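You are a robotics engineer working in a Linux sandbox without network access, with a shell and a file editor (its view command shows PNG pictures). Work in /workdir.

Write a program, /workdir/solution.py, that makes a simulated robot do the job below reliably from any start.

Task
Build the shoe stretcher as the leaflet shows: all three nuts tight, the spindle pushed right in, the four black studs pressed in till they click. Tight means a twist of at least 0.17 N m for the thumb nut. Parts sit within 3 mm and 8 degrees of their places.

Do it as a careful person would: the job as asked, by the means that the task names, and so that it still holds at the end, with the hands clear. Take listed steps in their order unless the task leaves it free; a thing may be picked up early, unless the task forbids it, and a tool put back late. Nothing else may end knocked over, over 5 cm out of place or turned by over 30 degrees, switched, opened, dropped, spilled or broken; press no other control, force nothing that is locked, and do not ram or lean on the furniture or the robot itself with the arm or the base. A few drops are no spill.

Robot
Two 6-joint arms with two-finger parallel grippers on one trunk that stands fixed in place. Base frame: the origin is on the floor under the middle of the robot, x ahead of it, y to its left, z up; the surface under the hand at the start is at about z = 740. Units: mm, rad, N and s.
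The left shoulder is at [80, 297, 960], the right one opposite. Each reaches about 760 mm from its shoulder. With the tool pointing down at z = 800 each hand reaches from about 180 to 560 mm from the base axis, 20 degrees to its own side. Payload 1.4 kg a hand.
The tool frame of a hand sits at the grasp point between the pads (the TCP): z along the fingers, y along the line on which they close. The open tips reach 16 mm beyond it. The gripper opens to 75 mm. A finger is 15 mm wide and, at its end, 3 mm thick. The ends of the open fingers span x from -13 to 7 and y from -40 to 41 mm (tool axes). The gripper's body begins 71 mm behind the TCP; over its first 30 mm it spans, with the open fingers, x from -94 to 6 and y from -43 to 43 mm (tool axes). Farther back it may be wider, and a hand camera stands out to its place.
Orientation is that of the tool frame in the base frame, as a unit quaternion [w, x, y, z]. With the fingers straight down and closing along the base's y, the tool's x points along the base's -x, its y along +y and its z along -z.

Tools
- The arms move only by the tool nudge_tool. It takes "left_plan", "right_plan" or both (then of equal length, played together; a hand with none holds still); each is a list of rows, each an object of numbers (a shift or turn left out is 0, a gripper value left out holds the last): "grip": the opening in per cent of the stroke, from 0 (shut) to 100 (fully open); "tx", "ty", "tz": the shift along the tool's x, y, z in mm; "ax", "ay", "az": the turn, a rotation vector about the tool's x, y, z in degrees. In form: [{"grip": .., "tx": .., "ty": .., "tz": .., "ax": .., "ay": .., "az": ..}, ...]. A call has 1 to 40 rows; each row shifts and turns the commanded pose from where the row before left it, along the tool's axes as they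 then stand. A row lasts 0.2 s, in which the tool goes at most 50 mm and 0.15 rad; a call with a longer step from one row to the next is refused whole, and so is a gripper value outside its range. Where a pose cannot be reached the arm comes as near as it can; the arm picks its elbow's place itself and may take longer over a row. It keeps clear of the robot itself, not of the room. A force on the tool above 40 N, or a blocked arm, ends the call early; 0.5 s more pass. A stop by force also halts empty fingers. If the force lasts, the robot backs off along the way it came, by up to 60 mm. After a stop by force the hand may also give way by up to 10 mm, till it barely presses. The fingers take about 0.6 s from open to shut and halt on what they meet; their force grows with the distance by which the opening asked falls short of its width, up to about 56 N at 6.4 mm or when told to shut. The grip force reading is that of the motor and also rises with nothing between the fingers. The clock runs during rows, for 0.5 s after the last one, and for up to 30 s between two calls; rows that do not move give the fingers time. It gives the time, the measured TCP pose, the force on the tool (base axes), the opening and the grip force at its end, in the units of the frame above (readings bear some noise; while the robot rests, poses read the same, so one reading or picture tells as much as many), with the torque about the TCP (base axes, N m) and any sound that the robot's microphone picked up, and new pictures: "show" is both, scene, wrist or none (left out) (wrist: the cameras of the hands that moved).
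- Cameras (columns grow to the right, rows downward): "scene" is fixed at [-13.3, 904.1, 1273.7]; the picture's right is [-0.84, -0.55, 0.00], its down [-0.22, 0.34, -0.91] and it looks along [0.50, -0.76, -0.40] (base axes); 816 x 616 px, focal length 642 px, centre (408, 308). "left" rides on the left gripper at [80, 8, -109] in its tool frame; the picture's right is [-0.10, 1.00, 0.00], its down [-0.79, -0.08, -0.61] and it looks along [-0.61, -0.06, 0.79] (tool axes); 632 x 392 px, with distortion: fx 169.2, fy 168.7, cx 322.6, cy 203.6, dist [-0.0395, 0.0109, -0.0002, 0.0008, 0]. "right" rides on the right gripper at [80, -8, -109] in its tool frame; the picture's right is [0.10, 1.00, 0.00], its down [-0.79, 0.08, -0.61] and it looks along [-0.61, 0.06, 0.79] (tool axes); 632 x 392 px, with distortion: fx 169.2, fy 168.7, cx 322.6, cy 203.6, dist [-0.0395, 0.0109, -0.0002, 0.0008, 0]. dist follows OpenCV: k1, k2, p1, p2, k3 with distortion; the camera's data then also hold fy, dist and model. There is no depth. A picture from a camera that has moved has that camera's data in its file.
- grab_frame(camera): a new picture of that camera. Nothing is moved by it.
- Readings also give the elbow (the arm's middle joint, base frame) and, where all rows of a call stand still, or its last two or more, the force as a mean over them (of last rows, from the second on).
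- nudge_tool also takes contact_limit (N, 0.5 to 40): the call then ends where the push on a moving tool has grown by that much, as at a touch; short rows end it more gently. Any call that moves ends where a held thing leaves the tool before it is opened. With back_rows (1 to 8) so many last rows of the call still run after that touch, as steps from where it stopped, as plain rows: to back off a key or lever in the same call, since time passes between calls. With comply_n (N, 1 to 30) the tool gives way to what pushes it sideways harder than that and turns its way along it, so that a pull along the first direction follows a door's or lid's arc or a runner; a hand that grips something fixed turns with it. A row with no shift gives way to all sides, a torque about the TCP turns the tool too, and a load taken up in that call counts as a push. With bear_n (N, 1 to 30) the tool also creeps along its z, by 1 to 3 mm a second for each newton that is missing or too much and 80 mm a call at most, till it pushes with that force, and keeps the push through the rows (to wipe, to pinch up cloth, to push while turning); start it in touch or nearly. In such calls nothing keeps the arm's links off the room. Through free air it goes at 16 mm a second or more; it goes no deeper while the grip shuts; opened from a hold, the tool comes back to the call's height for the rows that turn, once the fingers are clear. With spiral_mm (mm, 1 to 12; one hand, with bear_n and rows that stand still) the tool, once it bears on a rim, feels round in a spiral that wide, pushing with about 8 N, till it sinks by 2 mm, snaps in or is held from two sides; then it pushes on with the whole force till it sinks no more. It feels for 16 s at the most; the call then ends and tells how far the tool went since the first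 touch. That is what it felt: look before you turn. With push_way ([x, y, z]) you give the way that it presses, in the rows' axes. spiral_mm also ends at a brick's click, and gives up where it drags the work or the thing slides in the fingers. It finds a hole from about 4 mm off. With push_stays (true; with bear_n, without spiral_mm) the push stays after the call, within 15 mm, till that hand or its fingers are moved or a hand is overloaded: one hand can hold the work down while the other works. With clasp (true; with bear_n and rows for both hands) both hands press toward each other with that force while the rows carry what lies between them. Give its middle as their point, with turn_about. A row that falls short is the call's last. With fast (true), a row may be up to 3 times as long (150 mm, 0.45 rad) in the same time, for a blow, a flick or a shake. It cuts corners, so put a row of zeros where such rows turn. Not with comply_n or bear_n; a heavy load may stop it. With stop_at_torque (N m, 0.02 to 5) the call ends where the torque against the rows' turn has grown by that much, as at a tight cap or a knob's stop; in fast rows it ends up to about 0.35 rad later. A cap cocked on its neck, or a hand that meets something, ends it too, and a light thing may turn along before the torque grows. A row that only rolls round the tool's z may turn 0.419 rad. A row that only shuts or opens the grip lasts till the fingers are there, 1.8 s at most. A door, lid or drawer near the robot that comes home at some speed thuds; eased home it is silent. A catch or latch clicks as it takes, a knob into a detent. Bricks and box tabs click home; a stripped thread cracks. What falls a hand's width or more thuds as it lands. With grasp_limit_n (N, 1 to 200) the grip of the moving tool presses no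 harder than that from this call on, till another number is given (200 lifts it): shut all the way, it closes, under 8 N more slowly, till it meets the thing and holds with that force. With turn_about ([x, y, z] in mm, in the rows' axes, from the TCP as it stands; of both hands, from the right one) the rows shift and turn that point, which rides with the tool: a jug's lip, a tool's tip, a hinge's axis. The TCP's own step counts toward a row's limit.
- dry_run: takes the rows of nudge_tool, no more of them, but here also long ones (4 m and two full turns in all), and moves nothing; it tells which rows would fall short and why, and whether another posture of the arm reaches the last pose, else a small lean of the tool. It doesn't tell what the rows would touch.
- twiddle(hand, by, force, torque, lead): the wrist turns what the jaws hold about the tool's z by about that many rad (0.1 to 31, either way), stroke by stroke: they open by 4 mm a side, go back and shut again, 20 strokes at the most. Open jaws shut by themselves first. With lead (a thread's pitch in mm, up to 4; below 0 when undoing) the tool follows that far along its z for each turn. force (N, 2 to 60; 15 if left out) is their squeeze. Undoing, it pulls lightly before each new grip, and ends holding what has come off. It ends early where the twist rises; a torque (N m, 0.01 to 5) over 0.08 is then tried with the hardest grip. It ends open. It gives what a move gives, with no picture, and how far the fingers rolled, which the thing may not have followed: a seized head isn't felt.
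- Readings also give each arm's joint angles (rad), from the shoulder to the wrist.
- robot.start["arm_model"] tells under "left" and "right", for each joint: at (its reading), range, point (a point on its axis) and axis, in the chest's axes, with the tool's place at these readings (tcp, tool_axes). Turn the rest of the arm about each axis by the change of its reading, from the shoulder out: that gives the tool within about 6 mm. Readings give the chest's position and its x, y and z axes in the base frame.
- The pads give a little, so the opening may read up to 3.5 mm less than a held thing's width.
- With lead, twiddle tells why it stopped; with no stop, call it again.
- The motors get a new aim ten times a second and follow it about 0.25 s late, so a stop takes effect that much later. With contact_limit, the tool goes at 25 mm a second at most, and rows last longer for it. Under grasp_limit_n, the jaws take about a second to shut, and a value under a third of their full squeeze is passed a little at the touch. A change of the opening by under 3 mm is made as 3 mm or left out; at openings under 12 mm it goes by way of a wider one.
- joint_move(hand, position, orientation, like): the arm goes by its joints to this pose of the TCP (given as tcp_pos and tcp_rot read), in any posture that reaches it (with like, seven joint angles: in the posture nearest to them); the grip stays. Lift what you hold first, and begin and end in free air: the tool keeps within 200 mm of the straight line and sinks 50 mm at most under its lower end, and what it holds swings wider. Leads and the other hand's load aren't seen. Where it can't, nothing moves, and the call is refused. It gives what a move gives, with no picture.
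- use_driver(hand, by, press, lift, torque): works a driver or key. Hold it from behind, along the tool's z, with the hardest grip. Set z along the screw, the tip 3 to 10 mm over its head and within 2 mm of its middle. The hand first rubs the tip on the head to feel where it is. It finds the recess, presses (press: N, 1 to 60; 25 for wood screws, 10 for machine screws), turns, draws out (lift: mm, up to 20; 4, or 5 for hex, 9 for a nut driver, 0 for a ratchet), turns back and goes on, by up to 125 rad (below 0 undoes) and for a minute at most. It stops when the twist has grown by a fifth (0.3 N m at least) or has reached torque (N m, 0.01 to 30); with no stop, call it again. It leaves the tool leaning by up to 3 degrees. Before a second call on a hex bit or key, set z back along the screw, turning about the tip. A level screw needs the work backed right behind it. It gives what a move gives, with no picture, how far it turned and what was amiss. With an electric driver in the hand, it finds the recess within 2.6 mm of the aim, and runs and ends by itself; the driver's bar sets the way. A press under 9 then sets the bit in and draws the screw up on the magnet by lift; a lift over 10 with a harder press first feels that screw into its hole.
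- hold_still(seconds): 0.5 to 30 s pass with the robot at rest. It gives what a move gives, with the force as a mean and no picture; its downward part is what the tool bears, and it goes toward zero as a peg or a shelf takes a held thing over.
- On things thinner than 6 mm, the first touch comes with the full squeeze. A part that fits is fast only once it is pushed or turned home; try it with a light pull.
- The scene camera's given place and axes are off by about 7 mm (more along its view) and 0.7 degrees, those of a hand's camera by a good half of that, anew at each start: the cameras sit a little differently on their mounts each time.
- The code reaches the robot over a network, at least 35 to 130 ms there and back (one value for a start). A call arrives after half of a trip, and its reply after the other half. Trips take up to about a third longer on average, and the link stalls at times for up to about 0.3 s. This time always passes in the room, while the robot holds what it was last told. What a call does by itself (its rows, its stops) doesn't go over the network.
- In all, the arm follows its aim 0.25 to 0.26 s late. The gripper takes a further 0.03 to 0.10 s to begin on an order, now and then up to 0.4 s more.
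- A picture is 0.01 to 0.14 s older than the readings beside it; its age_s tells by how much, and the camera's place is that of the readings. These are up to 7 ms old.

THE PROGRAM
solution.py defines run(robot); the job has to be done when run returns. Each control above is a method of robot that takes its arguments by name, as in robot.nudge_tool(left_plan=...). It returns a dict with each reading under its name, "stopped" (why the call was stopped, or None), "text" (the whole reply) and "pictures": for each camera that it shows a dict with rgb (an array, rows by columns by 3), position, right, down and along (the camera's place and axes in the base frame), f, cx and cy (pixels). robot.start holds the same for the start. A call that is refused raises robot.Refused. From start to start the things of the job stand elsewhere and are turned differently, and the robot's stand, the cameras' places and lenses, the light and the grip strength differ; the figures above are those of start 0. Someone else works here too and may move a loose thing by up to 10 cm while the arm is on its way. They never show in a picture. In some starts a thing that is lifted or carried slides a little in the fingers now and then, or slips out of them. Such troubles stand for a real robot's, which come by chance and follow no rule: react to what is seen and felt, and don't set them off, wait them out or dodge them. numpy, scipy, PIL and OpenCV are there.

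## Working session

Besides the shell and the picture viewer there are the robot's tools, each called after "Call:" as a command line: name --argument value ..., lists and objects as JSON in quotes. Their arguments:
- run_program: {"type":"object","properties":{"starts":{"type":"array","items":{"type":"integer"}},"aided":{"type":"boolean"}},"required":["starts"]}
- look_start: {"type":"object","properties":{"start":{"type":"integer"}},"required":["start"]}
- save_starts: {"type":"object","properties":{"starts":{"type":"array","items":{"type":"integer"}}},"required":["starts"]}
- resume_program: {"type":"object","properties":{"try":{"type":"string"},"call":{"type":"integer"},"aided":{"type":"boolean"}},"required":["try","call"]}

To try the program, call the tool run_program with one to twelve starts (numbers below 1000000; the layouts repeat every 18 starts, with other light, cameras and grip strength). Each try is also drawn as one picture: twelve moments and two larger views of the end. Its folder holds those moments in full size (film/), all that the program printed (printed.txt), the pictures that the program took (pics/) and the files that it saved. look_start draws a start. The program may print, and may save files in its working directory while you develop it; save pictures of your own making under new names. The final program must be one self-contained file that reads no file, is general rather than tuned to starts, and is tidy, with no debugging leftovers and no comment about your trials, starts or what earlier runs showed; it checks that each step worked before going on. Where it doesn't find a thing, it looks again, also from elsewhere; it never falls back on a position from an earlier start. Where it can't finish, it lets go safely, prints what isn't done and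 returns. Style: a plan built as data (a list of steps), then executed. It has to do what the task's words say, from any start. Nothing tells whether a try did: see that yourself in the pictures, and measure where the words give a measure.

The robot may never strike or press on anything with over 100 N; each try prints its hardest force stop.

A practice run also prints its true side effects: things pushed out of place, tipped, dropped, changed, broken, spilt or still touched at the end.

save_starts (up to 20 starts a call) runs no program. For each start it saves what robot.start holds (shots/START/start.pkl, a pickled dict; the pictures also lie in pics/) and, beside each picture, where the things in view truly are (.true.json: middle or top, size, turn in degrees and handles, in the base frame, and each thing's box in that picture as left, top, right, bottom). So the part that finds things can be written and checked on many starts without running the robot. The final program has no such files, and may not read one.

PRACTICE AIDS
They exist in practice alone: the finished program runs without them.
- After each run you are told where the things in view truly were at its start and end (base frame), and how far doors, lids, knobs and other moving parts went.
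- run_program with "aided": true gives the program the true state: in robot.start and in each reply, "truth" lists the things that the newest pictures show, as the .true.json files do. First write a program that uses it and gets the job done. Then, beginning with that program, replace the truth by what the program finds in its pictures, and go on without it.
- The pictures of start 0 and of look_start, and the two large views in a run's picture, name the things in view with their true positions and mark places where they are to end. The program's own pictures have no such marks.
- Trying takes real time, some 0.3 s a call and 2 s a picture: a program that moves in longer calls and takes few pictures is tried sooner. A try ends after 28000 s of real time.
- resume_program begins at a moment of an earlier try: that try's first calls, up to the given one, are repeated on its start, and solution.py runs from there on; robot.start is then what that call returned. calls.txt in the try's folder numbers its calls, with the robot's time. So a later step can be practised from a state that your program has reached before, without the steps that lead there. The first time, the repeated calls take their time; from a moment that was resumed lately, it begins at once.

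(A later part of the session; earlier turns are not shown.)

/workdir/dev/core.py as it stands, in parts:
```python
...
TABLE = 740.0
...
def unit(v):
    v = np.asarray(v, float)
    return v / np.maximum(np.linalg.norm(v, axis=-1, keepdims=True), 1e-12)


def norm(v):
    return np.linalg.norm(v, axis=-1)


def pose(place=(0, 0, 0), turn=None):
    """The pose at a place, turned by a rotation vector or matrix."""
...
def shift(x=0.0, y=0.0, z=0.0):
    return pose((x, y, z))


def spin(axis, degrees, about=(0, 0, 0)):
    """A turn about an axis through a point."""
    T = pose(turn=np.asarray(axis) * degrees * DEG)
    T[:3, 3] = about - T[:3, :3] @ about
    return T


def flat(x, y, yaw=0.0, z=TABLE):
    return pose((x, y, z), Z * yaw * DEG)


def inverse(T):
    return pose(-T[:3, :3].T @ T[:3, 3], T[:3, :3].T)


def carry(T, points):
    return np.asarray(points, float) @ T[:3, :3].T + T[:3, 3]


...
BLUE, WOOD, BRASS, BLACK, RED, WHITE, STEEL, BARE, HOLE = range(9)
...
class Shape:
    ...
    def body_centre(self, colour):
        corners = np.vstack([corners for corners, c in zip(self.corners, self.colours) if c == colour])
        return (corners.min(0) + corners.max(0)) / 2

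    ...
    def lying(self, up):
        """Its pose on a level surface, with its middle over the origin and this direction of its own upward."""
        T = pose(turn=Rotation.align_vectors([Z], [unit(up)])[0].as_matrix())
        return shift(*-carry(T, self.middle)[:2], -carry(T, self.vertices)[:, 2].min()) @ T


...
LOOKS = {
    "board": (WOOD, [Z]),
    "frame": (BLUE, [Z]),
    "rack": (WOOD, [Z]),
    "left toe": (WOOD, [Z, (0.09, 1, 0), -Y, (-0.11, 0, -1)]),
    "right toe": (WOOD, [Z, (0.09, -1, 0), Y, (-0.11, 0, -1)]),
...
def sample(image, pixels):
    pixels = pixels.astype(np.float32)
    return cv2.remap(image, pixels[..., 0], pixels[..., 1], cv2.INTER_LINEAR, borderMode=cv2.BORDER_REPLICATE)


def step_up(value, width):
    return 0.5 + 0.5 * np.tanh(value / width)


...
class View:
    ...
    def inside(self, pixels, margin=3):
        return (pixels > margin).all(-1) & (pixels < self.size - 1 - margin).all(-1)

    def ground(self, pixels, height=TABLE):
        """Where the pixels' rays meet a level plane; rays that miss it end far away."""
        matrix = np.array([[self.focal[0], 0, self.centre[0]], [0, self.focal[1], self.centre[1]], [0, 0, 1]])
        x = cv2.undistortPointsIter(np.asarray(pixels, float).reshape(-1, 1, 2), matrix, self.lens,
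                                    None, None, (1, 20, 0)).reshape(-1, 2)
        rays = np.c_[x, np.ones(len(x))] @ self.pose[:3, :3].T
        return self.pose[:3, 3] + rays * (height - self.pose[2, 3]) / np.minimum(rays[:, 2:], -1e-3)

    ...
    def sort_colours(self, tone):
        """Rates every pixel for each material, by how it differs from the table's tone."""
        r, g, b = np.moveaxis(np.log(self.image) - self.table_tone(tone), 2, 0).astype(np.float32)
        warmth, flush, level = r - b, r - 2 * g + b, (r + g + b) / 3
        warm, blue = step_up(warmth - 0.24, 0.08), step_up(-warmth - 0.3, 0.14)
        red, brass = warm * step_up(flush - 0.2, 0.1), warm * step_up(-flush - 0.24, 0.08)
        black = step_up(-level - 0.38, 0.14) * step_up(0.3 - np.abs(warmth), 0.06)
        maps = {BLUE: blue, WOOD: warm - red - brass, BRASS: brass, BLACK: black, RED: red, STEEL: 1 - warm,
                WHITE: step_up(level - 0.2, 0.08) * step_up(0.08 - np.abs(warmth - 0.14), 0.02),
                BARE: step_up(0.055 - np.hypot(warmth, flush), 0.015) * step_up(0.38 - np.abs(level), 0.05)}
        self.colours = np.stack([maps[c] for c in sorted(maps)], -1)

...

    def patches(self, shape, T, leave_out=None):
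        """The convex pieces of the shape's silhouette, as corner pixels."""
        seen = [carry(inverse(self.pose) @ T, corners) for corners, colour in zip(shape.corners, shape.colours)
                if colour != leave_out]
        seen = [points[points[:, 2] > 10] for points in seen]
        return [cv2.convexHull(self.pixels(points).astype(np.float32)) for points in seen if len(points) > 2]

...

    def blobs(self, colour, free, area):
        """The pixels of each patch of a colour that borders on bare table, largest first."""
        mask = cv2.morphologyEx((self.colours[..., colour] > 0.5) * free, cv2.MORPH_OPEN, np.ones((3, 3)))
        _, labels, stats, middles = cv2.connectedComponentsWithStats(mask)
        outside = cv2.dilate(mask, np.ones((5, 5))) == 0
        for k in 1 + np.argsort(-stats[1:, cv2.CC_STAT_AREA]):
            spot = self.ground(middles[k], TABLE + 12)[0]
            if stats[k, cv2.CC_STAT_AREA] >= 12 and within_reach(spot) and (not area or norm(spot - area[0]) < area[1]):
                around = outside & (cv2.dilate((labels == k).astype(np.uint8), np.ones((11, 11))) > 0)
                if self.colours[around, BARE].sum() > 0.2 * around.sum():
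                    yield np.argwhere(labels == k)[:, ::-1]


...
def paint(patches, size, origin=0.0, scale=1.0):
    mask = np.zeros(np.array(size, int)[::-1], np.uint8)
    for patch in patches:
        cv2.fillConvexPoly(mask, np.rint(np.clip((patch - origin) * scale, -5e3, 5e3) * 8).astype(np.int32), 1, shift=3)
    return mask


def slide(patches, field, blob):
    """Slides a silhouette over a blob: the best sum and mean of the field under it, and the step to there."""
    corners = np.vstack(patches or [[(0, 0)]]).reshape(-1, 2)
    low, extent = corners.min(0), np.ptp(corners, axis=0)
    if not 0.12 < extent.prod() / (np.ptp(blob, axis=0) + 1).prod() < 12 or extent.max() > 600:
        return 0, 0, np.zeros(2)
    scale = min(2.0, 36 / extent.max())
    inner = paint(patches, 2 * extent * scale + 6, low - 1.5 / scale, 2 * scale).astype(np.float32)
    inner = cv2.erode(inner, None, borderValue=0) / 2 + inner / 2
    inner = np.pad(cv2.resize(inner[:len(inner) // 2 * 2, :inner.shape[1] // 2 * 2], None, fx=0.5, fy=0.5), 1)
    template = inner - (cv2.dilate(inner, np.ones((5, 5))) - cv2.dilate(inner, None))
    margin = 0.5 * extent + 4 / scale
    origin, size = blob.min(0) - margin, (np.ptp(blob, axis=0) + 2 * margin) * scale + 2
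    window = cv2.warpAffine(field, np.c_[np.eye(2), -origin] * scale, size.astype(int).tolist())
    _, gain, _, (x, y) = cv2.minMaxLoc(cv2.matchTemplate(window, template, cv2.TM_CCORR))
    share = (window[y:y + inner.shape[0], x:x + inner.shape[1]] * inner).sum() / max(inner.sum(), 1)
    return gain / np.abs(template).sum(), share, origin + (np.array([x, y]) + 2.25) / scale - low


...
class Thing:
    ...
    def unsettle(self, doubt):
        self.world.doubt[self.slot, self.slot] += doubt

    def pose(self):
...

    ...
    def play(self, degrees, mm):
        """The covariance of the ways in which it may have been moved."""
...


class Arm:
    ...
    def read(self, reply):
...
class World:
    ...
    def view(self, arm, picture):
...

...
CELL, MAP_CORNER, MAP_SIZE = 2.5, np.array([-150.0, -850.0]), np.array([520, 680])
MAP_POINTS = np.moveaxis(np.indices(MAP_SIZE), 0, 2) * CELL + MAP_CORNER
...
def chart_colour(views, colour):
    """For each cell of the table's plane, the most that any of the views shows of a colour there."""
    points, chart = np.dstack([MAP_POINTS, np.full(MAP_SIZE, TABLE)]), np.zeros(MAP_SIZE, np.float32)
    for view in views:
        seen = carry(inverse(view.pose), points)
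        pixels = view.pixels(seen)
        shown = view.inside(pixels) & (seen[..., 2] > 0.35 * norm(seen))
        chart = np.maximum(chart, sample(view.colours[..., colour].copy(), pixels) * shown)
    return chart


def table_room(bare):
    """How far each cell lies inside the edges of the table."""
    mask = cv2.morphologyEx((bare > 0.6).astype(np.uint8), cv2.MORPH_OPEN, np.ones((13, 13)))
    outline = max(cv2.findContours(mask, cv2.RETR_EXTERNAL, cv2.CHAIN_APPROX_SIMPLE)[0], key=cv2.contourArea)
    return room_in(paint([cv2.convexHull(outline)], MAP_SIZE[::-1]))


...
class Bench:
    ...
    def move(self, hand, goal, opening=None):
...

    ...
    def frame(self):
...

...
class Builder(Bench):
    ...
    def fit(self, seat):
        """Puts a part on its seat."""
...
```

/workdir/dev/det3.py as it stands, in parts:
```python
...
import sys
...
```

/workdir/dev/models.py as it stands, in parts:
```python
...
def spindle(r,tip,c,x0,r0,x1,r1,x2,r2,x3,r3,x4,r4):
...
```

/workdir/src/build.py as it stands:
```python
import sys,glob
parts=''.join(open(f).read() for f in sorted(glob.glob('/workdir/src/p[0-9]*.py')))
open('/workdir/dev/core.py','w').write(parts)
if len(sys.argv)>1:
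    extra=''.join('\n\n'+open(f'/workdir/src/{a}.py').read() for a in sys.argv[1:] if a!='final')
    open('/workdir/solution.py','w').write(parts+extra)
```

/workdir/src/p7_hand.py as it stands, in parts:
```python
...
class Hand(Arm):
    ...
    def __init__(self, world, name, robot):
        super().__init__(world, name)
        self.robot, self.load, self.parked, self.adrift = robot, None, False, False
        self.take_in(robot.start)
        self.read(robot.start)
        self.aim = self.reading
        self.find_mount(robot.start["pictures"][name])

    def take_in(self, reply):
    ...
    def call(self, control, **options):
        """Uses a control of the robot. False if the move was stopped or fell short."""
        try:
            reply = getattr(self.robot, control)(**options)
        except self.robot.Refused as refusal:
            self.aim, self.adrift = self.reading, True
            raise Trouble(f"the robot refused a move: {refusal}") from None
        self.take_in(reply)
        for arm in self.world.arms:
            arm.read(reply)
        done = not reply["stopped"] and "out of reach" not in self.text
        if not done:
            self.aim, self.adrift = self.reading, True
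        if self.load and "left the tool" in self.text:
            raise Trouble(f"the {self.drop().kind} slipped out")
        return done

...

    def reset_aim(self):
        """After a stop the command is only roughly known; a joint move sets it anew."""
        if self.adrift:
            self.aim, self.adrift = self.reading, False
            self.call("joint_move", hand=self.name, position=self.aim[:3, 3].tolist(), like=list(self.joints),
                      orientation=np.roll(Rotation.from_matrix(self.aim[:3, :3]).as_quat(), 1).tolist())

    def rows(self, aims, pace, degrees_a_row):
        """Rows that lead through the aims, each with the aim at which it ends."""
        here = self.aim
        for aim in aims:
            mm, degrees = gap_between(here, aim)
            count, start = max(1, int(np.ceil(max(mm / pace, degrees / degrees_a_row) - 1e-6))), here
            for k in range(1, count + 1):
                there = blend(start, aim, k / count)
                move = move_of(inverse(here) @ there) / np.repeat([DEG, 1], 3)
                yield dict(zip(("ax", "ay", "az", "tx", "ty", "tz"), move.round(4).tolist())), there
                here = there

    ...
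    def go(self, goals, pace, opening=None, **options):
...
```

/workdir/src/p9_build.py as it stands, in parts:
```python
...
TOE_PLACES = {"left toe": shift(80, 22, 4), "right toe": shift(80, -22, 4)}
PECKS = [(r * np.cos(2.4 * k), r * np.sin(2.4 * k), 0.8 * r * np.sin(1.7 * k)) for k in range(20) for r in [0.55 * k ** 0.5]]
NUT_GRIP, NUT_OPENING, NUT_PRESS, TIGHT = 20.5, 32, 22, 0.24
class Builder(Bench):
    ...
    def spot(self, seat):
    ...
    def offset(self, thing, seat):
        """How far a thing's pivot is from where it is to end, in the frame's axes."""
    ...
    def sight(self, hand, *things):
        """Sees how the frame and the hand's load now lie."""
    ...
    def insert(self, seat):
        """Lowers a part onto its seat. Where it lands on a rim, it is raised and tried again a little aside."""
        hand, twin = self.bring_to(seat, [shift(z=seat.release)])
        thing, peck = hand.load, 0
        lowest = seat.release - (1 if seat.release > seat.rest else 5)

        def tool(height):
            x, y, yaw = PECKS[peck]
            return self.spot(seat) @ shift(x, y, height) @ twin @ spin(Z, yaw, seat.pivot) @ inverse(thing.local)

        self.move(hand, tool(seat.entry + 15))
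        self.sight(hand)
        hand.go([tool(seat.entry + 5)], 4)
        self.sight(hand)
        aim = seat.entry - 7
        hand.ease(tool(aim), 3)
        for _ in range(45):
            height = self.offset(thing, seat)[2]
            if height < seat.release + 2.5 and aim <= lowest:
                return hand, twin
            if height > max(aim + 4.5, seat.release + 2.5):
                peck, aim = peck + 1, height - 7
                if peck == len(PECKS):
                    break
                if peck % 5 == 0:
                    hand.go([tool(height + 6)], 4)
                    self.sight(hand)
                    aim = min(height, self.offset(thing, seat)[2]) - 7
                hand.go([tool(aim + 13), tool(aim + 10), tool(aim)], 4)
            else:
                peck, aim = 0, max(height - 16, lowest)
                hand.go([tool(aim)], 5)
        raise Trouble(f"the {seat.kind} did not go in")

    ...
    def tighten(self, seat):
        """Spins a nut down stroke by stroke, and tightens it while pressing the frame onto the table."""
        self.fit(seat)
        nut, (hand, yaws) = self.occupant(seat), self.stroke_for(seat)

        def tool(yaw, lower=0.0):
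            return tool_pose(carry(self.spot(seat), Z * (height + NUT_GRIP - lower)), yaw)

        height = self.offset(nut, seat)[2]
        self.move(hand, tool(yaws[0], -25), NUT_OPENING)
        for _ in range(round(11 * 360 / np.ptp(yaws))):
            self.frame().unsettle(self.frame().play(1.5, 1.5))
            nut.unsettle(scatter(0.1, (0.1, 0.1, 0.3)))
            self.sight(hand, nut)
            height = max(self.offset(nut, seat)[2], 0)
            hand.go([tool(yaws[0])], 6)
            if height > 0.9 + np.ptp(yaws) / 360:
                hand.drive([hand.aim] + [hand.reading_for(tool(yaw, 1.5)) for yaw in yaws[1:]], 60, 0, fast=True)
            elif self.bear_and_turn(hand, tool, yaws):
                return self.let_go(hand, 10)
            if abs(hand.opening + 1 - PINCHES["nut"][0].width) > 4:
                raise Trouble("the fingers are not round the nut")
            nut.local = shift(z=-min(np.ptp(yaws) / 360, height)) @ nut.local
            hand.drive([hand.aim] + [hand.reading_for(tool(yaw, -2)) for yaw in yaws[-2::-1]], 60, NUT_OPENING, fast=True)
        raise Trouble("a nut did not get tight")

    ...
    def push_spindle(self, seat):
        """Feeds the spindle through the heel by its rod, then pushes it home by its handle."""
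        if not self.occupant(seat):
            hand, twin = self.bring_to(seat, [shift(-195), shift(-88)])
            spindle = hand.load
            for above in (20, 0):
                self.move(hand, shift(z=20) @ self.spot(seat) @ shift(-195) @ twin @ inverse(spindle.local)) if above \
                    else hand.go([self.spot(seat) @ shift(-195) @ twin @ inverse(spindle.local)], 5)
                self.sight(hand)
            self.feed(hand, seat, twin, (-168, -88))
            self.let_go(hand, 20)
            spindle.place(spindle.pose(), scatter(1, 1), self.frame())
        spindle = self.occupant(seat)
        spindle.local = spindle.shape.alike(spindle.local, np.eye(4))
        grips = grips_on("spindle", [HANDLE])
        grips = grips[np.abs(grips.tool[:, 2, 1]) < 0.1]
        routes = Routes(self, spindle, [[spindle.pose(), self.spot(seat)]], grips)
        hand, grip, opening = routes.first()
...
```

View /workdir/w/a.jpg

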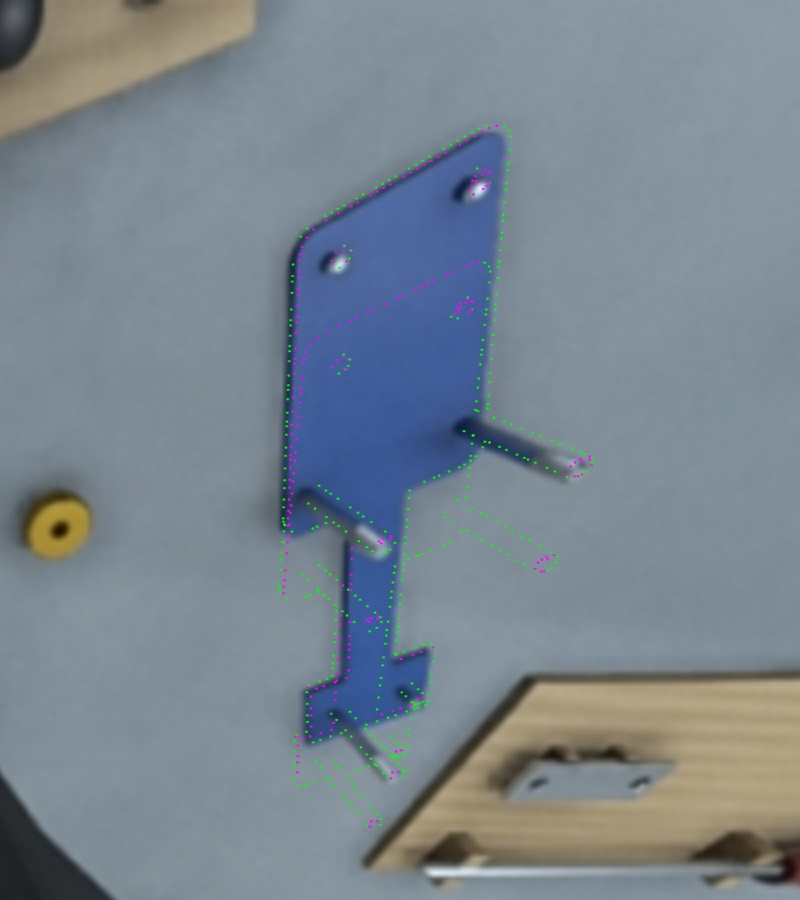

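```bash
cd /workdir; export OMP_NUM_THREADS=1 OPENBLAS_NUM_THREADS=1; cp -r src w/src_ctx5; python - <<'EOF'
import re
p='src/p3_see.py'; s=open(p).read()
a=s.index('    def patches(self'); b=s.index('    def blobs(self')
s=s[:a]+'''    def patches(self, shape, T):
        """The convex pieces of the shape's silhouette, as corner pixels."""
        seen = [carry(inverse(self.pose) @ T, corners) for corners in shape.corners]
        seen = [points[points[:, 2] > 10] for points in seen]
        return [cv2.convexHull(self.pixels(points).astype(np.float32)) for points in seen if len(points) > 2]

    def chart(self, field, points):
        """The values of a picture's field at places in the room; 0 where they are out of view."""
        seen = carry(inverse(self.pose), points)
        pixels = self.pixels(seen)
        return sample(field, pixels) * (self.inside(pixels) & (seen[..., 2] > 0.35 * norm(seen)))

    def shadow(self, shape, T, height):
        """The convex pieces of the silhouette without its steel pins, cast from the eye onto a level plane."""
        eye = self.pose[:3, 3]
        rays = [carry(T, corners) - eye for corners, colour in zip(shape.corners, shape.colours)
                if colour != STEEL or set(shape.colours) == {STEEL}]
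        return [cv2.convexHull((eye + ray * (height - eye[2]) / np.minimum(ray[:, 2:], -1))[:, :2].astype(np.float32))
                for ray in rays]

    def guesses(self, shape, up, colour, field, blob):
        """Poses on the table in which the shape's silhouette fits a blob, each with its gain."""
        rest = shape.lying(up)
        centre = carry(rest, shape.body_centre(colour))
        height, rest = TABLE + centre[2], shift(*-centre[:2]) @ rest
        spots = self.ground(blob, height)[:, :2]
        low, high = spots.min(0), spots.max(0)
        extent = np.ptp(np.vstack(self.shadow(shape, flat(*spots.mean(0)) @ rest, height)), axis=0).max()
        if not 0.2 < (high - low).max() / extent < 4:
            return
        cell, origin = extent / 40, low - extent
        grid = np.moveaxis(np.indices(((high - origin + extent) / cell).astype(int)[::-1])[::-1], 0, 2) * cell + origin
        window = self.chart(field, np.dstack([grid, np.full(grid.shape[:2], height)]))

        def cover(T):
            gain, share, step = slide(self.shadow(shape, T, height), window, origin, cell)
            return gain, share, shift(*step) @ T

        upright = abs(unit(up) @ (Z if shape.axis is None else shape.axis)) > 0.99
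        span = 360 if not upright else 1 if shape.axis is not None else 180 if shape.twofold else 360
        ring = [cover(flat(*spots.mean(0), yaw) @ rest) for yaw in range(0, span, 12)]
        for k, (gain, share, T) in enumerate(ring):
            if share > 0.15 and gain >= max(ring[k - 1][0], ring[(k + 1) % len(ring)][0]):
                for yaws in ((-5, 0, 5), (-2, 0, 2))[:1 + (shape.radius > 100)]:
                    turned = [spin(Z, yaw, carry(T, shape.middle)) @ T for yaw in yaws]
                    gain, share, T = max(map(cover, turned), key=lambda fit: fit[0])
                if share > 0.45:
                    yield gain, T

    def best_guesses(self, kind, shape, fallen, field, blob):
        colour, ups = LOOKS[kind]
        found = sorted((guess for up in ups[:None if fallen else 1]
                        for guess in self.guesses(shape, up, colour, field, blob)), key=lambda guess: -guess[0])
        return [T for gain, T in found[:12 if fallen else 5] if gain > 0.8 * found[0][0]]

'''+s[b:]
a=s.index('def slide(')
s=s[:a]+'''def slide(patches, window, origin, cell):
    """Slides a silhouette over a charted field: how well it fits at best, the mean under it, and the step to there."""
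    corners = np.vstack(patches).reshape(-1, 2)
    low, size = corners.min(0) - 3 * cell, (np.ptp(corners, axis=0) / cell).astype(int) + 8
    if np.any(size[::-1] > window.shape):
        return 0, 0, np.zeros(2)
    inner = paint(patches, 2 * size, low - cell / 4, 2 / cell).astype(np.float32)
    inner = cv2.resize(cv2.erode(inner, None) / 2 + inner / 2, None, fx=0.5, fy=0.5)
    template = inner - (cv2.dilate(inner, np.ones((5, 5))) - cv2.dilate(inner, None))
    _, gain, _, (x, y) = cv2.minMaxLoc(cv2.matchTemplate(window, template, cv2.TM_CCORR))
    share = (window[y:y + size[1], x:x + size[0]] * inner).sum() / max(inner.sum(), 1)
    return gain / np.abs(template).sum(), share, origin + np.array([x, y]) * cell - low
'''
s=s.replace('''        black = step_up(-level - 0.38, 0.14) * step_up(0.3 - np.abs(warmth), 0.06)
''','''        bare = step_up(0.055 - np.hypot(warmth, flush), 0.015) * step_up(0.38 - np.abs(level), 0.05)
        lit = cv2.blur(level * bare, (81, 81)) / (cv2.blur(bare, (81, 81)) + 0.02)
        black = step_up(lit - level - 0.22, 0.09) * step_up(0.3 - np.abs(warmth), 0.06)
''').replace('''                WHITE: step_up(level - 0.2, 0.08) * step_up(0.08 - np.abs(warmth - 0.14), 0.02),
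                BARE: step_up(0.055 - np.hypot(warmth, flush), 0.015) * step_up(0.38 - np.abs(level), 0.05)}''','''                WHITE: step_up(level - 0.2, 0.08) * step_up(0.08 - np.abs(warmth - 0.14), 0.02), BARE: bare}''')
open(p,'w').write(s)
p='src/p5_site.py'; s=open(p).read()
a=s.index('    points, chart = np.dstack'); b=s.index('def table_room')
s=s[:a]+'''    points = np.dstack([MAP_POINTS, np.full(MAP_SIZE, TABLE)])
    return np.max([view.chart(view.colours[..., colour].copy(), points) for view in views], axis=0)


'''+s[b:]
open(p,'w').write(s)
EOF
grep -n "patches(" src/p*.py; cp dev/core.py w/core_old.py; cd dev; (python det3.py 0 1 2 3 4 5 6 7 8 9 10 11 > ../w/old.txt 2>&1) ; cd ../src; python build.py lab hook; cd ../dev; python det3.py 0 1 2 3 4 5 > ../w/n1.txt 2>&1 & python det3.py 6 7 8 9 10 11 > ../w/n2.txt 2>&1; wait; cat ../w/old.txt; echo; cat ../w/n1.txt ../w/n2.txt
```

```text
src/p3_see.py:187:    def patches(self, shape, T):
src/p4_world.py:313:                free = 1 - cv2.dilate(paint([p for body in screens for p in view.patches(*body)], view.size), None)
0 20s  fra6/0 lef5/0 rig5/1 bea8/11 wed5/1 hee5/0 lin7/0 spi6/0 stu5/0 stu5/0 stu4/0 stu5/0 nut4/0 nut5/0 nut5/0 boa6/0 rac4/1
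1 17s  fra11/0 lef9/1 rig9/0 bea11/0 wed11/1 hee11/0 lin13/0 spi14/0 stu9/0 stu9/0 stu9/0 stu9/0 nut9/0 nut9/0 nut9/0 rac9/0 boa13/0
2 23s  fra3/0 lef4/1 rig4/1 bea1/1 wed3/1 hee4/0 lin3/0 spi3/0 stu2/0 stu2/0 stu2/0 stu3/0 nut3/0 nut4/0 nut3/0 rac2/1 boa4/0
3 18s  fra7/1 lef7/0 rig7/0 bea9/5 wed8/0 hee8/0 lin9/0 spi8/1 stu7/0 stu7/0 stu6/0 stu7/0 nut7/0 nut7/0 nut7/0 rac6/0 boa8/0
4 23s  fra2/1 lef8/1 rig3/1 bea9/2 wed3/2 hee10/1 lin4/1 spi5/1 stu6/0 stu6/0 stu6/0 stu7/0 nut5/0 nut4/0 nut7/0 rac6/1 boa5/1
5 19s  fra11/0 lef11/0 rig11/0 !bearing wed9/2 hee8/1 lin10/1 spi9/0 stu11/0 stu10/0 stu11/0 stu11/0 nut10/0 nut11/0 nut11/0 boa9/1 rac11/0
6 11s  fra11/1 lef14/1 rig13/0 bea10/1 wed7/1 hee8/0 lin8/1 spi8/1 stu12/0 stu12/0 stu12/0 stu13/0 nut10/0 nut12/0 nut15/0 rac12/1 boa8/1
7 15s  fra7/0 lef9/0 rig9/1 bea4/2 wed4/0 hee7/1 lin7/0 spi7/0 stu8/0 stu8/0 stu8/0 stu8/0 nut8/0 nut7/0 nut9/0 rac8/1 boa7/0
8 11s  fra2/0 lef4/0 rig4/0 bea1/2 wed1/0 hee1/0 lin2/0 spi1/0 stu2/0 stu2/0 stu3/0 stu3/0 nut3/0 nut3/0 nut4/0 boa1/0 rac3/1
9 13s  fra9/2 lef9/1 rig9/1 bea8/2 wed7/1 hee10/1 lin12/1 spi13/1 stu4/0 stu4/0 stu5/0 stu6/0 nut6/0 nut7/0 nut8/0 boa13/1 rac5/1
10 15s  fra3/0 lef4/0 rig2/0 bea4/2 wed4/0 hee5/1 lin4/0 spi5/0 stu2/0 stu2/0 stu2/0 stu2/0 nut3/0 nut2/0 nut2/0 rac2/0 boa5/0
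11 22s  fra9/0 lef11/1 rig10/1 bea6/1 wed4/3 hee8/0 lin5/1 spi6/1 stu9/0 stu9/0 stu9/0 stu10/0 nut9/0 nut9/0 nut11/0 rac9/1 boa5/1

0 14s  fra6/0 lef6/0 rig6/1 bea6/11 wed5/1 hee5/0 lin7/0 spi6/0 stu6/0 stu5/0 stu5/0 stu6/0 nut5/0 nut6/0 nut6/0 boa6/0 rac5/0
1 13s  fra8/0 lef11/0 rig10/0 bea9/0 wed8/1 hee10/1 lin10/1 spi10/1 stu9/0 stu9/0 stu9/0 stu10/0 nut10/0 nut9/0 nut11/0 rac10/1 boa9/1
2 17s  fra1/0 lef2/1 rig2/1 bea0/2 wed1/1 hee2/0 lin1/0 spi1/0 stu1/0 stu1/0 stu1/0 stu2/0 nut2/0 nut2/0 nut2/0 rac1/0 boa2/0
3 16s  fra8/1 lef7/0 rig8/0 bea10/3 wed9/0 hee9/1 lin10/0 spi10/1 stu9/0 stu9/0 stu8/0 stu8/0 nut9/0 nut8/0 nut8/0 rac8/0 boa9/0
4 23s  fra4/0 lef3/1 rig3/0 bea5/2 wed3/1 hee4/1 lin2/1 spi3/1 stu5/0 stu5/0 stu5/0 stu6/0 nut4/0 nut4/0 nut6/0 rac5/0 boa3/1
5 14s  fra7/1 lef6/0 rig7/0 bea4/3 wed10/139 hee7/0 lin6/0 spi6/1 stu8/0 stu8/0 stu8/0 stu8/0 nut8/0 nut7/0 nut8/0 boa6/0 rac8/0
6 15s  fra10/1 lef14/1 rig13/1 bea10/1 wed6/0 hee8/1 lin8/1 spi9/1 stu11/0 stu12/0 stu12/0 stu13/0 nut9/0 nut12/0 nut15/0 rac12/1 boa8/1
7 16s  fra7/0 lef6/1 rig6/0 bea5/2 wed10/0 hee6/2 lin8/1 spi9/1 stu6/0 stu5/0 stu5/0 stu5/0 nut6/0 nut6/0 nut5/0 rac5/0 boa9/1
8 10s  fra2/0 lef1/0 rig1/0 bea2/1 wed2/0 hee2/0 lin2/0 spi3/0 stu1/0 stu1/0 stu1/0 stu1/0 nut1/0 nut1/0 nut1/0 boa2/0 rac1/0
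9 15s  fra12/2 lef13/1 rig12/2 bea10/3 wed8/1 hee11/1 lin15/1 spi16/1 stu7/0 stu7/0 stu8/0 stu9/0 nut10/0 nut11/0 nut11/0 boa16/1 rac8/1
10 15s  fra3/0 lef3/0 rig2/0 bea4/1 wed3/0 hee4/1 lin4/0 spi4/0 stu2/0 stu1/0 stu2/0 stu1/0 nut2/0 nut2/0 nut1/0 rac1/0 boa4/0
11 14s  fra6/0 lef7/1 rig7/0 bea5/2 wed3/1 hee6/1 lin3/0 spi4/0 stu7/0 stu6/0 stu7/0 stu7/0 nut7/0 nut6/0 nut8/0 rac7/0 boa4/0
```

```bash
cd /workdir; export OMP_NUM_THREADS=1 OPENBLAS_NUM_THREADS=1; python - <<'EOF'
p='src/p7_hand.py'; s=open(p).read()
s=s.replace("self.robot, self.load, self.parked, self.adrift = robot, None, False, False","self.robot, self.load, self.parked, self.creep = robot, None, False, 0")
s=s.replace("self.aim, self.adrift = self.reading, True","self.aim, self.creep = self.reading, np.inf")
s=s.replace('''        self.take_in(reply)
        for arm in self.world.arms:''','''        self.take_in(reply)
        self.creep += 1
        for arm in self.world.arms:''')
a=s.index('    def reset_aim'); b=s.index('    def rows(')
s=s[:a]+'''    def reset_aim(self):
        """The command creeps from call to call and is only roughly known after a stop; a joint move sets it anew."""
        if self.creep > 4:
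            self.creep = 0
            self.call("joint_move", hand=self.name, position=self.aim[:3, 3].tolist(), like=list(self.joints),
                      orientation=np.roll(Rotation.from_matrix(self.aim[:3, :3]).as_quat(), 1).tolist())

'''+s[b:]
open(p,'w').write(s)
p='src/p9_build.py'; s=open(p).read()
s=s.replace('for k in range(20) for r in [0.55 * k ** 0.5]]','for k in range(25) for r in [0.35 * k ** 0.5]]')
s=s.replace('''        thing, peck = hand.load, 0
''','''        thing, peck, drift = hand.load, 0, np.zeros(3)
''')
s=s.replace('''            return self.spot(seat) @ shift(x, y, height) @ twin''','''            return self.spot(seat) @ shift(*(x, y, height) - drift) @ twin''')
s=s.replace('''        for _ in range(45):
            height = self.offset(thing, seat)[2]
''','''        for _ in range(55):
            *landed, height = self.offset(thing, seat)
''')
s=s.replace('''                peck, aim = peck + 1, height - 7
''','''                drift[:2] += 0.4 * (np.array(landed) - PECKS[peck][:2])
                peck, aim = peck + 1, height - 7
''')
s=s.replace('''                    hand.go([tool(height + 6)], 4)
                    self.sight(hand)''','''                    hand.go([tool(height + 6)], 4)
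                    hand.reset_aim()
                    self.sight(hand)''')
s=s.replace('''            self.frame().unsettle(self.frame().play(1.5, 1.5))
            nut.unsettle''','''            hand.reset_aim()
            self.frame().unsettle(self.frame().play(1.5, 1.5))
            nut.unsettle''')
s=s.replace('''            spindle = hand.load
            for above in (20, 0):
                self.move(hand, shift(z=20) @ self.spot(seat) @ shift(-195) @ twin @ inverse(spindle.local)) if above \\
                    else hand.go([self.spot(seat) @ shift(-195) @ twin @ inverse(spindle.local)], 5)
                self.sight(hand)
''','''            spindle = hand.load
            self.move(hand, self.spot(seat) @ shift(-195, 0, 20) @ twin @ inverse(spindle.local))
            self.sight(hand)
            hand.go([self.spot(seat) @ shift(-195) @ twin @ inverse(spindle.local)], 5)
            self.sight(hand)
''')
open(p,'w').write(s)
EOF
cd src; python build.py lab hook
```

```text
(no output)
```

Call:
run_program --starts '[2,1,6,17]' --aided true

```text
start 2: the program ran to its end; ended at 309 s after 187 calls; force stops 0; side effects: st bearing is still touched; picture: runs/020_start2/film.png
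truly, at the start (base frame, mm): stretcher frame middle [317.0, -83.0, 766.0], turned -145.0 degrees; left toe block middle [466.0, -279.0, 758.0], turned -94.0 degrees; right toe block middle [398.0, -293.0, 758.0], turned -94.0 degrees; brass bearing middle [231.0, 43.0, 755.0], turned -143.0 degrees; wedge middle [252.0, 250.0, 760.0], turned 16.0 degrees; heel block middle [307.0, 354.0, 757.0], turned -64.0 degrees; link plate middle [412.0, 89.0, 760.0], turned 7.0 degrees; spindle middle [463.0, 175.0, 764.0], turned -83.0 degrees; pressure stud middle [199.0, -232.0, 758.0], turned -66.0 degrees; pressure stud middle [214.0, -265.0, 758.0], turned -66.0 degrees; pressure stud middle [228.0, -298.0, 758.0], turned -66.0 degrees; pressure stud middle [243.0, -330.0, 758.0], turned -66.0 degrees; thumb nut middle [329.0, -205.0, 747.0], turned -92.0 degrees; thumb nut middle [337.0, -253.0, 747.0], turned -27.0 degrees; thumb nut middle [332.0, -363.0, 747.0], turned -6.0 degrees; plug block middle [221.0, -281.0, 747.0], turned -66.0 degrees
truly, at the end (base frame, mm): stretcher frame middle [314.0, 18.0, 766.0], turned -82.0 degrees; left toe block middle [346.0, -59.0, 762.0], turned -82.0 degrees; right toe block middle [304.0, -64.0, 762.0], turned -82.0 degrees; brass bearing middle [235.0, -501.0, 928.0], turned 141.0 degrees; wedge middle [324.0, -52.0, 764.0], turned -82.0 degrees; heel block middle [307.0, 354.0, 757.0], turned -64.0 degrees; link plate middle [412.0, 89.0, 760.0], turned 7.0 degrees; spindle middle [463.0, 175.0, 764.0], turned -83.0 degrees; pressure stud middle [214.0, -265.0, 758.0], turned -66.0 degrees; pressure stud middle [228.0, -298.0, 758.0], turned -66.0 degrees; pressure stud middle [243.0, -330.0, 758.0], turned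 -66.0 degrees; thumb nut middle [329.0, -205.0, 747.0], turned -92.0 degrees; thumb nut middle [337.0, -253.0, 747.0], turned -27.0 degrees; thumb nut middle [332.0, -363.0, 747.0], turned -6.0 degrees; black plug middle [212.0, -598.0, 746.0], turned -90.0 degrees; red plug middle [302.0, -590.0, 747.0], turned -90.0 degrees
#173 fit the bearing : the bearing did not go in
#175 fit the bearing : the right hand did not get to its goal
#177 fit the bearing : the right hand did not get to its goal
#179 fit the bearing : the right hand did not get to its goal
#181 fit the bearing : the right hand did not get to its goal
#183 fit the bearing : the right hand did not get to its goal
NOT DONE from fit the bearing
While withdrawing: the right hand did not get to its goal.
t 308.9 calls 187 cpu 44

start 1: the program ran to its end; ended at 516 s after 278 calls; force stops 0; side effects: none; picture: runs/020_start1/film.png
truly, at the start (base frame, mm): stretcher frame middle [328.0, 138.0, 766.0], turned -178.0 degrees; left toe block middle [563.0, -359.0, 758.0], turned -82.0 degrees; right toe block middle [448.0, -304.0, 758.0], turned -87.0 degrees; brass bearing middle [370.0, 43.0, 755.0], turned -62.0 degrees; wedge middle [283.0, 206.0, 760.0], turned 104.0 degrees; heel block middle [458.0, -39.0, 757.0], turned -155.0 degrees; link plate middle [528.0, 137.0, 760.0], turned 8.0 degrees; spindle middle [577.0, 224.0, 764.0], turned -82.0 degrees; pressure stud middle [237.0, -305.0, 758.0], turned -85.0 degrees; pressure stud middle [241.0, -340.0, 758.0], turned -85.0 degrees; pressure stud middle [244.0, -376.0, 758.0], turned -85.0 degrees; pressure stud middle [247.0, -412.0, 758.0], turned -85.0 degrees; thumb nut middle [348.0, -224.0, 747.0],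 turned -131.0 degrees; thumb nut middle [278.0, -235.0, 747.0], turned -63.0 degrees; thumb nut middle [380.0, -408.0, 747.0], turned -80.0 degrees; plug block middle [242.0, -358.0, 747.0], turned -85.0 degrees
truly, at the end (base frame, mm): stretcher frame middle [295.0, -15.0, 766.0], turned -97.0 degrees; left toe block middle [306.0, -97.0, 762.0], turned -97.0 degrees; right toe block middle [262.0, -92.0, 762.0], turned -97.0 degrees; brass bearing middle [290.0, -42.0, 759.0], turned -97.0 degrees; wedge middle [285.0, -86.0, 764.0], turned -99.0 degrees; heel block middle [458.0, -39.0, 757.0], turned -155.0 degrees; link plate middle [528.0, 137.0, 760.0], turned 8.0 degrees; spindle middle [577.0, 224.0, 764.0], turned -82.0 degrees; pressure stud middle [237.0, -305.0, 758.0], turned -85.0 degrees; pressure stud middle [241.0, -340.0, 758.0], turned -85.0 degrees; pressure stud middle [244.0, -376.0, 758.0], turned -85.0 degrees; pressure stud middle [247.0, -412.0, 758.0], turned -85.0 degrees; thumb nut middle [348.0, -224.0, 747.0], turned -131.0 degrees; thumb nut middle [278.0, -235.0, 747.0], turned -63.0 degrees; thumb nut middle [380.0, -408.0, 747.0], turned -80.0 degrees; plug block middle [242.0, -358.0, 747.0], turned -85.0 degrees
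#118 fit the wedge : the wedge did not go right down
#228 fit the bearing : the bearing did not go right down
#238 fit the bearing : the fingers did not close properly on the bearing
#248 fit the bearing : the fingers did not close properly on the bearing
#258 fit the bearing : the fingers did not close properly on the bearing
#268 fit the bearing : the fingers did not close properly on the bearing
#274 fit the bearing : there is no way to bring the bearing
NOT DONE from fit the bearing
t 516.1 calls 278 cpu 66

start 6: the program ran to its end; ended at 358 s after 232 calls; force stops 0; side effects: none; picture: runs/020_start6/film.png
truly, at the start (base frame, mm): stretcher frame middle [461.0, 3.0, 766.0], turned 123.0 degrees; left toe block middle [561.0, -212.0, 758.0], turned -68.0 degrees; right toe block middle [426.0, -194.0, 758.0], turned -77.0 degrees; brass bearing middle [318.0, 16.0, 755.0], turned 46.0 degrees; wedge middle [283.0, 298.0, 760.0], turned 121.0 degrees; heel block middle [364.0, 222.0, 757.0], turned 110.0 degrees; link plate middle [502.0, 293.0, 760.0], turned 8.0 degrees; spindle middle [552.0, 379.0, 764.0], turned -82.0 degrees; pressure stud middle [242.0, -156.0, 758.0], turned -94.0 degrees; pressure stud middle [240.0, -192.0, 758.0], turned -94.0 degrees; pressure stud middle [238.0, -228.0, 758.0], turned -94.0 degrees; pressure stud middle [235.0, -264.0, 758.0], turned -94.0 degrees; thumb nut middle [254.0, -78.0, 747.0], turned -112.0 degrees; thumb nut middle [352.0, -148.0, 747.0], turned -157.0 degrees; thumb nut middle [469.0, -382.0, 747.0], turned 157.0 degrees; plug block middle [239.0, -210.0, 747.0], turned -94.0 degrees
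truly, at the end (base frame, mm): stretcher frame middle [384.0, 290.0, 770.0], turned -23.0 degrees; left toe block middle [466.0, 278.0, 774.0], turned -24.0 degrees; right toe block middle [449.0, 238.0, 770.0], turned -23.0 degrees; brass bearing middle [408.0, 279.0, 765.0], turned -23.0 degrees; wedge middle [449.0, 261.0, 772.0], turned -24.0 degrees; heel block middle [257.0, 318.0, 757.0], turned 174.0 degrees; link plate middle [520.0, 324.0, 757.0], turned -41.0 degrees; spindle middle [553.0, 378.0, 764.0], turned -82.0 degrees; pressure stud middle [242.0, -156.0, 758.0], turned -94.0 degrees; pressure stud middle [240.0, -192.0, 758.0], turned -94.0 degrees; pressure stud middle [238.0, -228.0, 758.0], turned -94.0 degrees; pressure stud middle [235.0, -264.0, 758.0], turned -94.0 degrees; thumb nut middle [254.0, -78.0, 747.0], turned -112.0 degrees; thumb nut middle [352.0, -148.0, 747.0], turned -157.0 degrees; thumb nut middle [469.0, -382.0, 747.0], turned 157.0 degrees; black plug middle [262.0, -548.0, 746.0], turned -90.0 degrees
#53 fit the right toe block : the robot refused a move: it found no way there; nothing moved
#187 fit the bearing : the bearing did not go right down
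#196 fit the bearing : the fingers did not close properly on the bearing
#204 fit the bearing : the fingers did not get down beside the bearing
#213 fit the bearing : the fingers did not close properly on the bearing
#227 fit the bearing : the frame has been moved
#228 fit the bearing : the bearing slipped out
NOT DONE from fit the bearing
t 358.4 calls 232 cpu 57

start 17: the program ran to its end; ended at 337 s after 197 calls; force stops 0; side effects: st wedge is still touched; picture: runs/020_start17/film.png
truly, at the start (base frame, mm): stretcher frame middle [427.0, 1.0, 766.0], turned 24.0 degrees; left toe block middle [607.0, -265.0, 758.0], turned -107.0 degrees; right toe block middle [491.0, -349.0, 758.0], turned -91.0 degrees; brass bearing middle [299.0, 217.0, 755.0], turned 163.0 degrees; wedge middle [348.0, 223.0, 760.0], turned 73.0 degrees; heel block middle [275.0, 129.0, 757.0], turned 161.0 degrees; link plate middle [512.0, 160.0, 760.0], turned 11.0 degrees; spindle middle [556.0, 250.0, 764.0], turned -79.0 degrees; pressure stud middle [290.0, -169.0, 758.0], turned -82.0 degrees; pressure stud middle [295.0, -205.0, 758.0], turned -82.0 degrees; pressure stud middle [300.0, -240.0, 758.0], turned -82.0 degrees; pressure stud middle [305.0, -276.0, 758.0], turned -82.0 degrees; thumb nut middle [466.0, -201.0, 747.0], turned -96.0 degrees; thumb nut middle [361.0, -195.0, 747.0], turned 145.0 degrees; thumb nut middle [415.0, -336.0, 747.0], turned -41.0 degrees; plug block middle [298.0, -222.0, 747.0], turned -82.0 degrees
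truly, at the end (base frame, mm): stretcher frame middle [401.0, 23.0, 766.0], turned -78.0 degrees; left toe block middle [439.0, -51.0, 762.0], turned -77.0 degrees; right toe block middle [397.0, -60.0, 762.0], turned -78.0 degrees; brass bearing middle [299.0, 217.0, 755.0], turned 163.0 degrees; wedge middle [243.0, -491.0, 912.0], turned 141.0 degrees; heel block middle [275.0, 129.0, 757.0], turned 161.0 degrees; link plate middle [512.0, 160.0, 760.0], turned 11.0 degrees; spindle middle [556.0, 250.0, 764.0], turned -79.0 degrees; pressure stud middle [290.0, -169.0, 758.0], turned -82.0 degrees; pressure stud middle [295.0, -205.0, 758.0], turned -82.0 degrees; pressure stud middle [300.0, -240.0, 758.0], turned -82.0 degrees; pressure stud middle [305.0, -276.0, 758.0], turned -82.0 degrees; thumb nut middle [466.0, -201.0, 747.0], turned -96.0 degrees; thumb nut middle [361.0, -195.0, 747.0], turned 145.0 degrees; thumb nut middle [415.0, -336.0, 747.0], turned -41.0 degrees; black plug middle [312.0, -648.0, 746.0], turned -90.0 degrees
#129 fit the wedge : the wedge did not go right down
#183 fit the wedge : the wedge did not go in
#187 fit the wedge : it is not clear how the wedge lies in the fingers
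#189 fit the wedge : it is not clear how the wedge lies in the fingers
#191 fit the wedge : it is not clear how the wedge lies in the fingers
#194 fit the wedge : it is not clear how the wedge lies in the fingers
NOT DONE from fit the wedge
While withdrawing: it is not clear how the wedge lies in the fingers.
t 336.7 calls 197 cpu 51
```

```bash
cd /workdir; sed -n '/fit the wedge 0/,$p' runs/020_start2/trace.txt | cut -c1-150 | head -90
```

```text
=== #89 t149 cpu32 fit the wedge 0
#89 plan wedge [257. 249. 740.] y16 left [253. 248. 784.] z[ 0.  0. -1.] yaw16 skew0 w24 o48
#93  look l wedge:T0.92
#93  observe ['wedge'] False wedge0.92
#95  look l wedge:T0.89
#97  grasped wedge F[-1.  1.  0.] Mz-0.01 w23.2 lag[-0.1 -0.3 -0.8] off [0.1 0.3 0.7]
#99  look l 
#99  choose wedge False 0.32 moved [ 0.  -0.  -0.1  0.1 -0.3  0.7]
#102  look l frame:T0.76 wedge:T0.82
#103     F[0. 0. 0.] Mz0.01 w23.2 lag[-1.5  0.2 -0.5] off [ 0.5  1.4 41.4] yaw-82
#104  look l frame:T0.79 wedge:T0.82
#105     F[ 2. -2.  3.] Mz0.00 w23.2 lag[-2.3 -0.4 -6.6] off [-0.   1.3 35.6] yaw-82
#106     F[ 1. -3.  4.] Mz-0.03 w23.2 lag[-1.6  0.4 -6.4] off [ 0.6  1.5 35.1] yaw-82
#107     F[ 2. -3.  5.] Mz0.01 w23.2 lag[-0.5 -0.6 -7.3] off [-0.8 -0.9 35.4] yaw-83
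#108     F[-1.  0.  4.] Mz0.01 w23.2 lag[-0.7  0.4 -6.6] off [ 1.2  0.4 35.1] yaw-83
#109     F[ 1. -1.  4.] Mz0.01 w23.2 lag[ 0.  -0.7 -7.1] off [-1.7 -0.9 35.2] yaw-82
#110     F[ 1. -2. -0.] Mz-0.01 w23.2 lag[-0.4  0.4 -0.5] off [ 1.3 -0.5 41.7] yaw-83
#112  look l frame:T0.78 wedge:T0.83
#113     F[ 0. -0.  3.] Mz0.00 w23.2 lag[-1.1  1.2 -3.3] off [ 2.2  0.1 31.6] yaw-82
#114     F[ 2. -1.  8.] Mz-0.06 w23.2 lag[ -1.2   1.4 -15.3] off [ 2.1  0.6 31. ] yaw-82
#115     F[-1.  1. -2.] Mz0.01 w23.2 lag[-0.5  0.5 -2.8] off [-0.3  0.1 26.9] yaw-82
#116     F[ 3. -4. -1.] Mz0.05 w23.2 lag[-0.6  0.9 -2. ] off [ 0.5 -0.1 13. ] yaw-83
#117     F[-1.  2. -0.] Mz0.04 w23.2 lag[-0.4  0.1 -1.4] off [-0.4 -0.1 10.4] yaw-83
#120  look l frame:T0.76
#120  choose wedge True 0.74 moved [ 0.1  0.1 -0.1 -0.  -0.2  0.1]
#120  rests wedge [-0.  -0.2  0.1] frame [318.  18. 740.] y-82
=== #120 t199 cpu37 fit the bearing 0
#120 plan bearing [235.  43. 740.] y37 right [237.  45. 776.] z[-0.2 -0.2 -1. ] yaw37 skew0 w20 o44
#124  look r bearing:T0.83
#124  observe ['bearing', 'nut'] False nut0.91 nut0.00 beari0.84 nut0.00
#126  look r bearing:T0.85
#128  grasped bearing F[2. 2. 1.] Mz0.01 w19.4 lag[-0.2  0.5 -2.2] off [ 0.3 -0.2 -0.4]
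#130  look r 
#130  choose bearing True 0.78 moved [-0.7 -0.2  0.4  0.6  0.1 -1.2]
#133  look r frame:T0.79 bearing:T0.81
#134     F[-0. -2. -1.] Mz0.04 w19.4 lag[-0.7 -1.   2.4] off [-1.2  0.9 33.6] yaw97
#135  look r frame:T0.80 bearing:T0.77
#136     F[-0. -1.  1.] Mz0.01 w19.4 lag[-0.6 -1.4 -3.3] off [-1.2  0.1 27.3] yaw97
#137     F[-0. -2.  4.] Mz0.00 w19.4 lag[ -0.8   0.  -14.4] off [-0.3  0.9 26.5] yaw97
#138     F[0. 1. 3.] Mz-0.04 w19.4 lag[-1.  -1.4 -7.1] off [-1.7  1.  26.6] yaw97
#139     F[-0.  0.  2.] Mz-0.04 w19.4 lag[-0.4 -0.9 -7.2] off [-0.3 -0.7 26.8] yaw97
#140     F[-1.  0.  2.] Mz-0.02 w19.4 lag[-0.4 -1.4 -6.8] off [-0.6  0.6 26.6] yaw97
#141     F[-3. -5.  3.] Mz0.00 w19.4 lag[ 0.1 -2.2 -6.6] off [-2.  -0.8 26.1] yaw98
#142     F[-2. -4.  0.] Mz0.00 w19.4 lag[ 0.2 -1.9  4.8] off [ 0.5 -0.8 27.3] yaw98
#144  look r frame:T0.77 bearing:T0.77
#145     F[-0.  2.  2.] Mz-0.01 w19.4 lag[ 0.8 -0.6 -7.7] off [ 1.6 -1.7 26.8] yaw98
#146     F[2. 3. 2.] Mz0.01 w19.4 lag[-0.4 -1.8 -6.6] off [-1.2  1.7 26.4] yaw97
#147     F[-1.  0.  4.] Mz0.00 w19.4 lag[-1.1 -0.5 -7. ] off [ 0.7 -0.  26.4] yaw97
#148     F[-1. -0.  3.] Mz-0.02 w19.4 lag[ 0.5 -0.8 -7.3] off [ 1.4 -0.8 26.7] yaw98
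#149     F[1. 1. 2.] Mz-0.04 w19.4 lag[-0.3 -1.4 -6.4] off [-1.6  0.9 26.2] yaw98
#150     F[ 2.  6. -2.] Mz0.08 w19.4 lag[-0.4 -0.7  4.4] off [ 0.9 -0.6 27.7] yaw97
#152  look r frame:T0.76 bearing:T0.75
#153     F[-0. -2.  1.] Mz-0.01 w19.4 lag[ 0.8 -1.1 -7.4] off [ 0.3 -1.7 26.5] yaw97
#154     F[-4. -4.  3.] Mz0.02 w19.4 lag[ 1.  -1.5 -6.7] off [-0.1  0.4 26.2] yaw97
#155     F[0. 4. 4.] Mz-0.06 w19.4 lag[-0.2 -0.1 -7.3] off [ 0.4  0.1 26.5] yaw98
#156     F[-1.  2.  3.] Mz-0.03 w19.4 lag[-0.3 -0.9 -6.9] off [ 1.2  0.7 26.5] yaw97
#157     F[2. 3. 3.] Mz0.02 w19.4 lag[ 0.3  0.9 -7.1] off [ 0.8  0.4 26.7] yaw96
#158     F[ 1.  2. -1.] Mz-0.04 w19.4 lag[0.1 1.5 5. ] off [ 1.8 -1.8 27.7] yaw98
#160  look r frame:T0.76 bearing:T0.78
#161     F[ 0. -2.  0.] Mz0.02 w19.4 lag[ 0.2 -0.3 -6.7] off [-0.5 -1.5 26.4] yaw97
#162     F[0. 1. 3.] Mz-0.08 w19.4 lag[ 1.4 -0.8 -6.9] off [ 0.4 -0.4 26.3] yaw98
#163     F[-2. -2.  2.] Mz0.00 w19.4 lag[ 1.5  0.2 -6.8] off [-0.9 -1.  26.1] yaw97
#164     F[1. 2. 3.] Mz0.00 w19.4 lag[ 1.2 -0.4 -7.3] off [ 0.8 -1.3 26.4] yaw96
#165     F[-0.  2.  3.] Mz-0.06 w19.4 lag[ 2.6  1.1 -7. ] off [ 1.4 -0.5 26.5] yaw98
#166     F[-3. -5. -0.] Mz0.03 w19.4 lag[1.4 3.8 5.2] off [ 2.9 -1.5 27.5] yaw98
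#168  look r frame:T0.79 bearing:T0.76
#169     F[0. 0. 3.] Mz-0.02 w19.4 lag[ 1.7  2.7 -7. ] off [ 1.4 -1.7 26.6] yaw98
#170     F[-1.  0.  3.] Mz-0.03 w19.4 lag[ 1.   0.  -6.4] off [ 0.1  1.3 26. ] yaw96
#171     F[-2. -1.  3.] Mz-0.03 w19.4 lag[ 1.   2.  -6.9] off [-0.3  1.3 26. ] yaw96
#172     F[3. 7. 4.] Mz-0.02 w19.4 lag[ 0.7  0.1 -7.5] off [-0.6 -0.5 26.5] yaw98
#173     F[-0. -2.  2.] Mz-0.01 w19.4 lag[ 1.  -0.8 -6.3] off [-1.   1.9 25.8] yaw97
#173 SETBACK the bearing did not go in
=== #173 t290 cpu43 fit the bearing 1
#173  set_down bearing [ 420. -220.  740.] y90
#175 nudge_tool right hand out of reach, approached as far as the arm can: row 1 (row 1: joint 4 at its end (1 is at the shoulder); short by 30.0 mm a
#175 SETBACK the right hand did not get to its goal
=== #175 t292 cpu43 fit the bearing 2
#175  set_down bearing [ 420. -220.  740.] y90
#177 nudge_tool right hand out of reach, approached as far as the arm can: row 1 (row 1: joint 4 at its end (1 is at the shoulder); short by 23.0 mm a
#177 SETBACK the right hand did not get to its goal
=== #177 t294 cpu43 fit the bearing 3
#177  set_down bearing [ 420. -220.  740.] y90
#179 nudge_tool right hand out of reach, approached as far as the arm can: row 1 (row 1: joint 4 at its end (1 is at the shoulder); short by 20.0 mm a
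#179 SETBACK the right hand did not get to its goal
=== #179 t296 cpu43 fit the bearing 4
#179  set_down bearing [ 420. -220.  740.] y90
#181 nudge_tool right hand out of reach, approached as far as the arm can: row 1 (row 1: joint 4 at its end (1 is at the shoulder); short by 10.0 mm a
#181 SETBACK the right hand did not get to its goal
=== #181 t298 cpu44 fit the bearing 5
#181  set_down bearing [ 420. -220.  740.] y90
```

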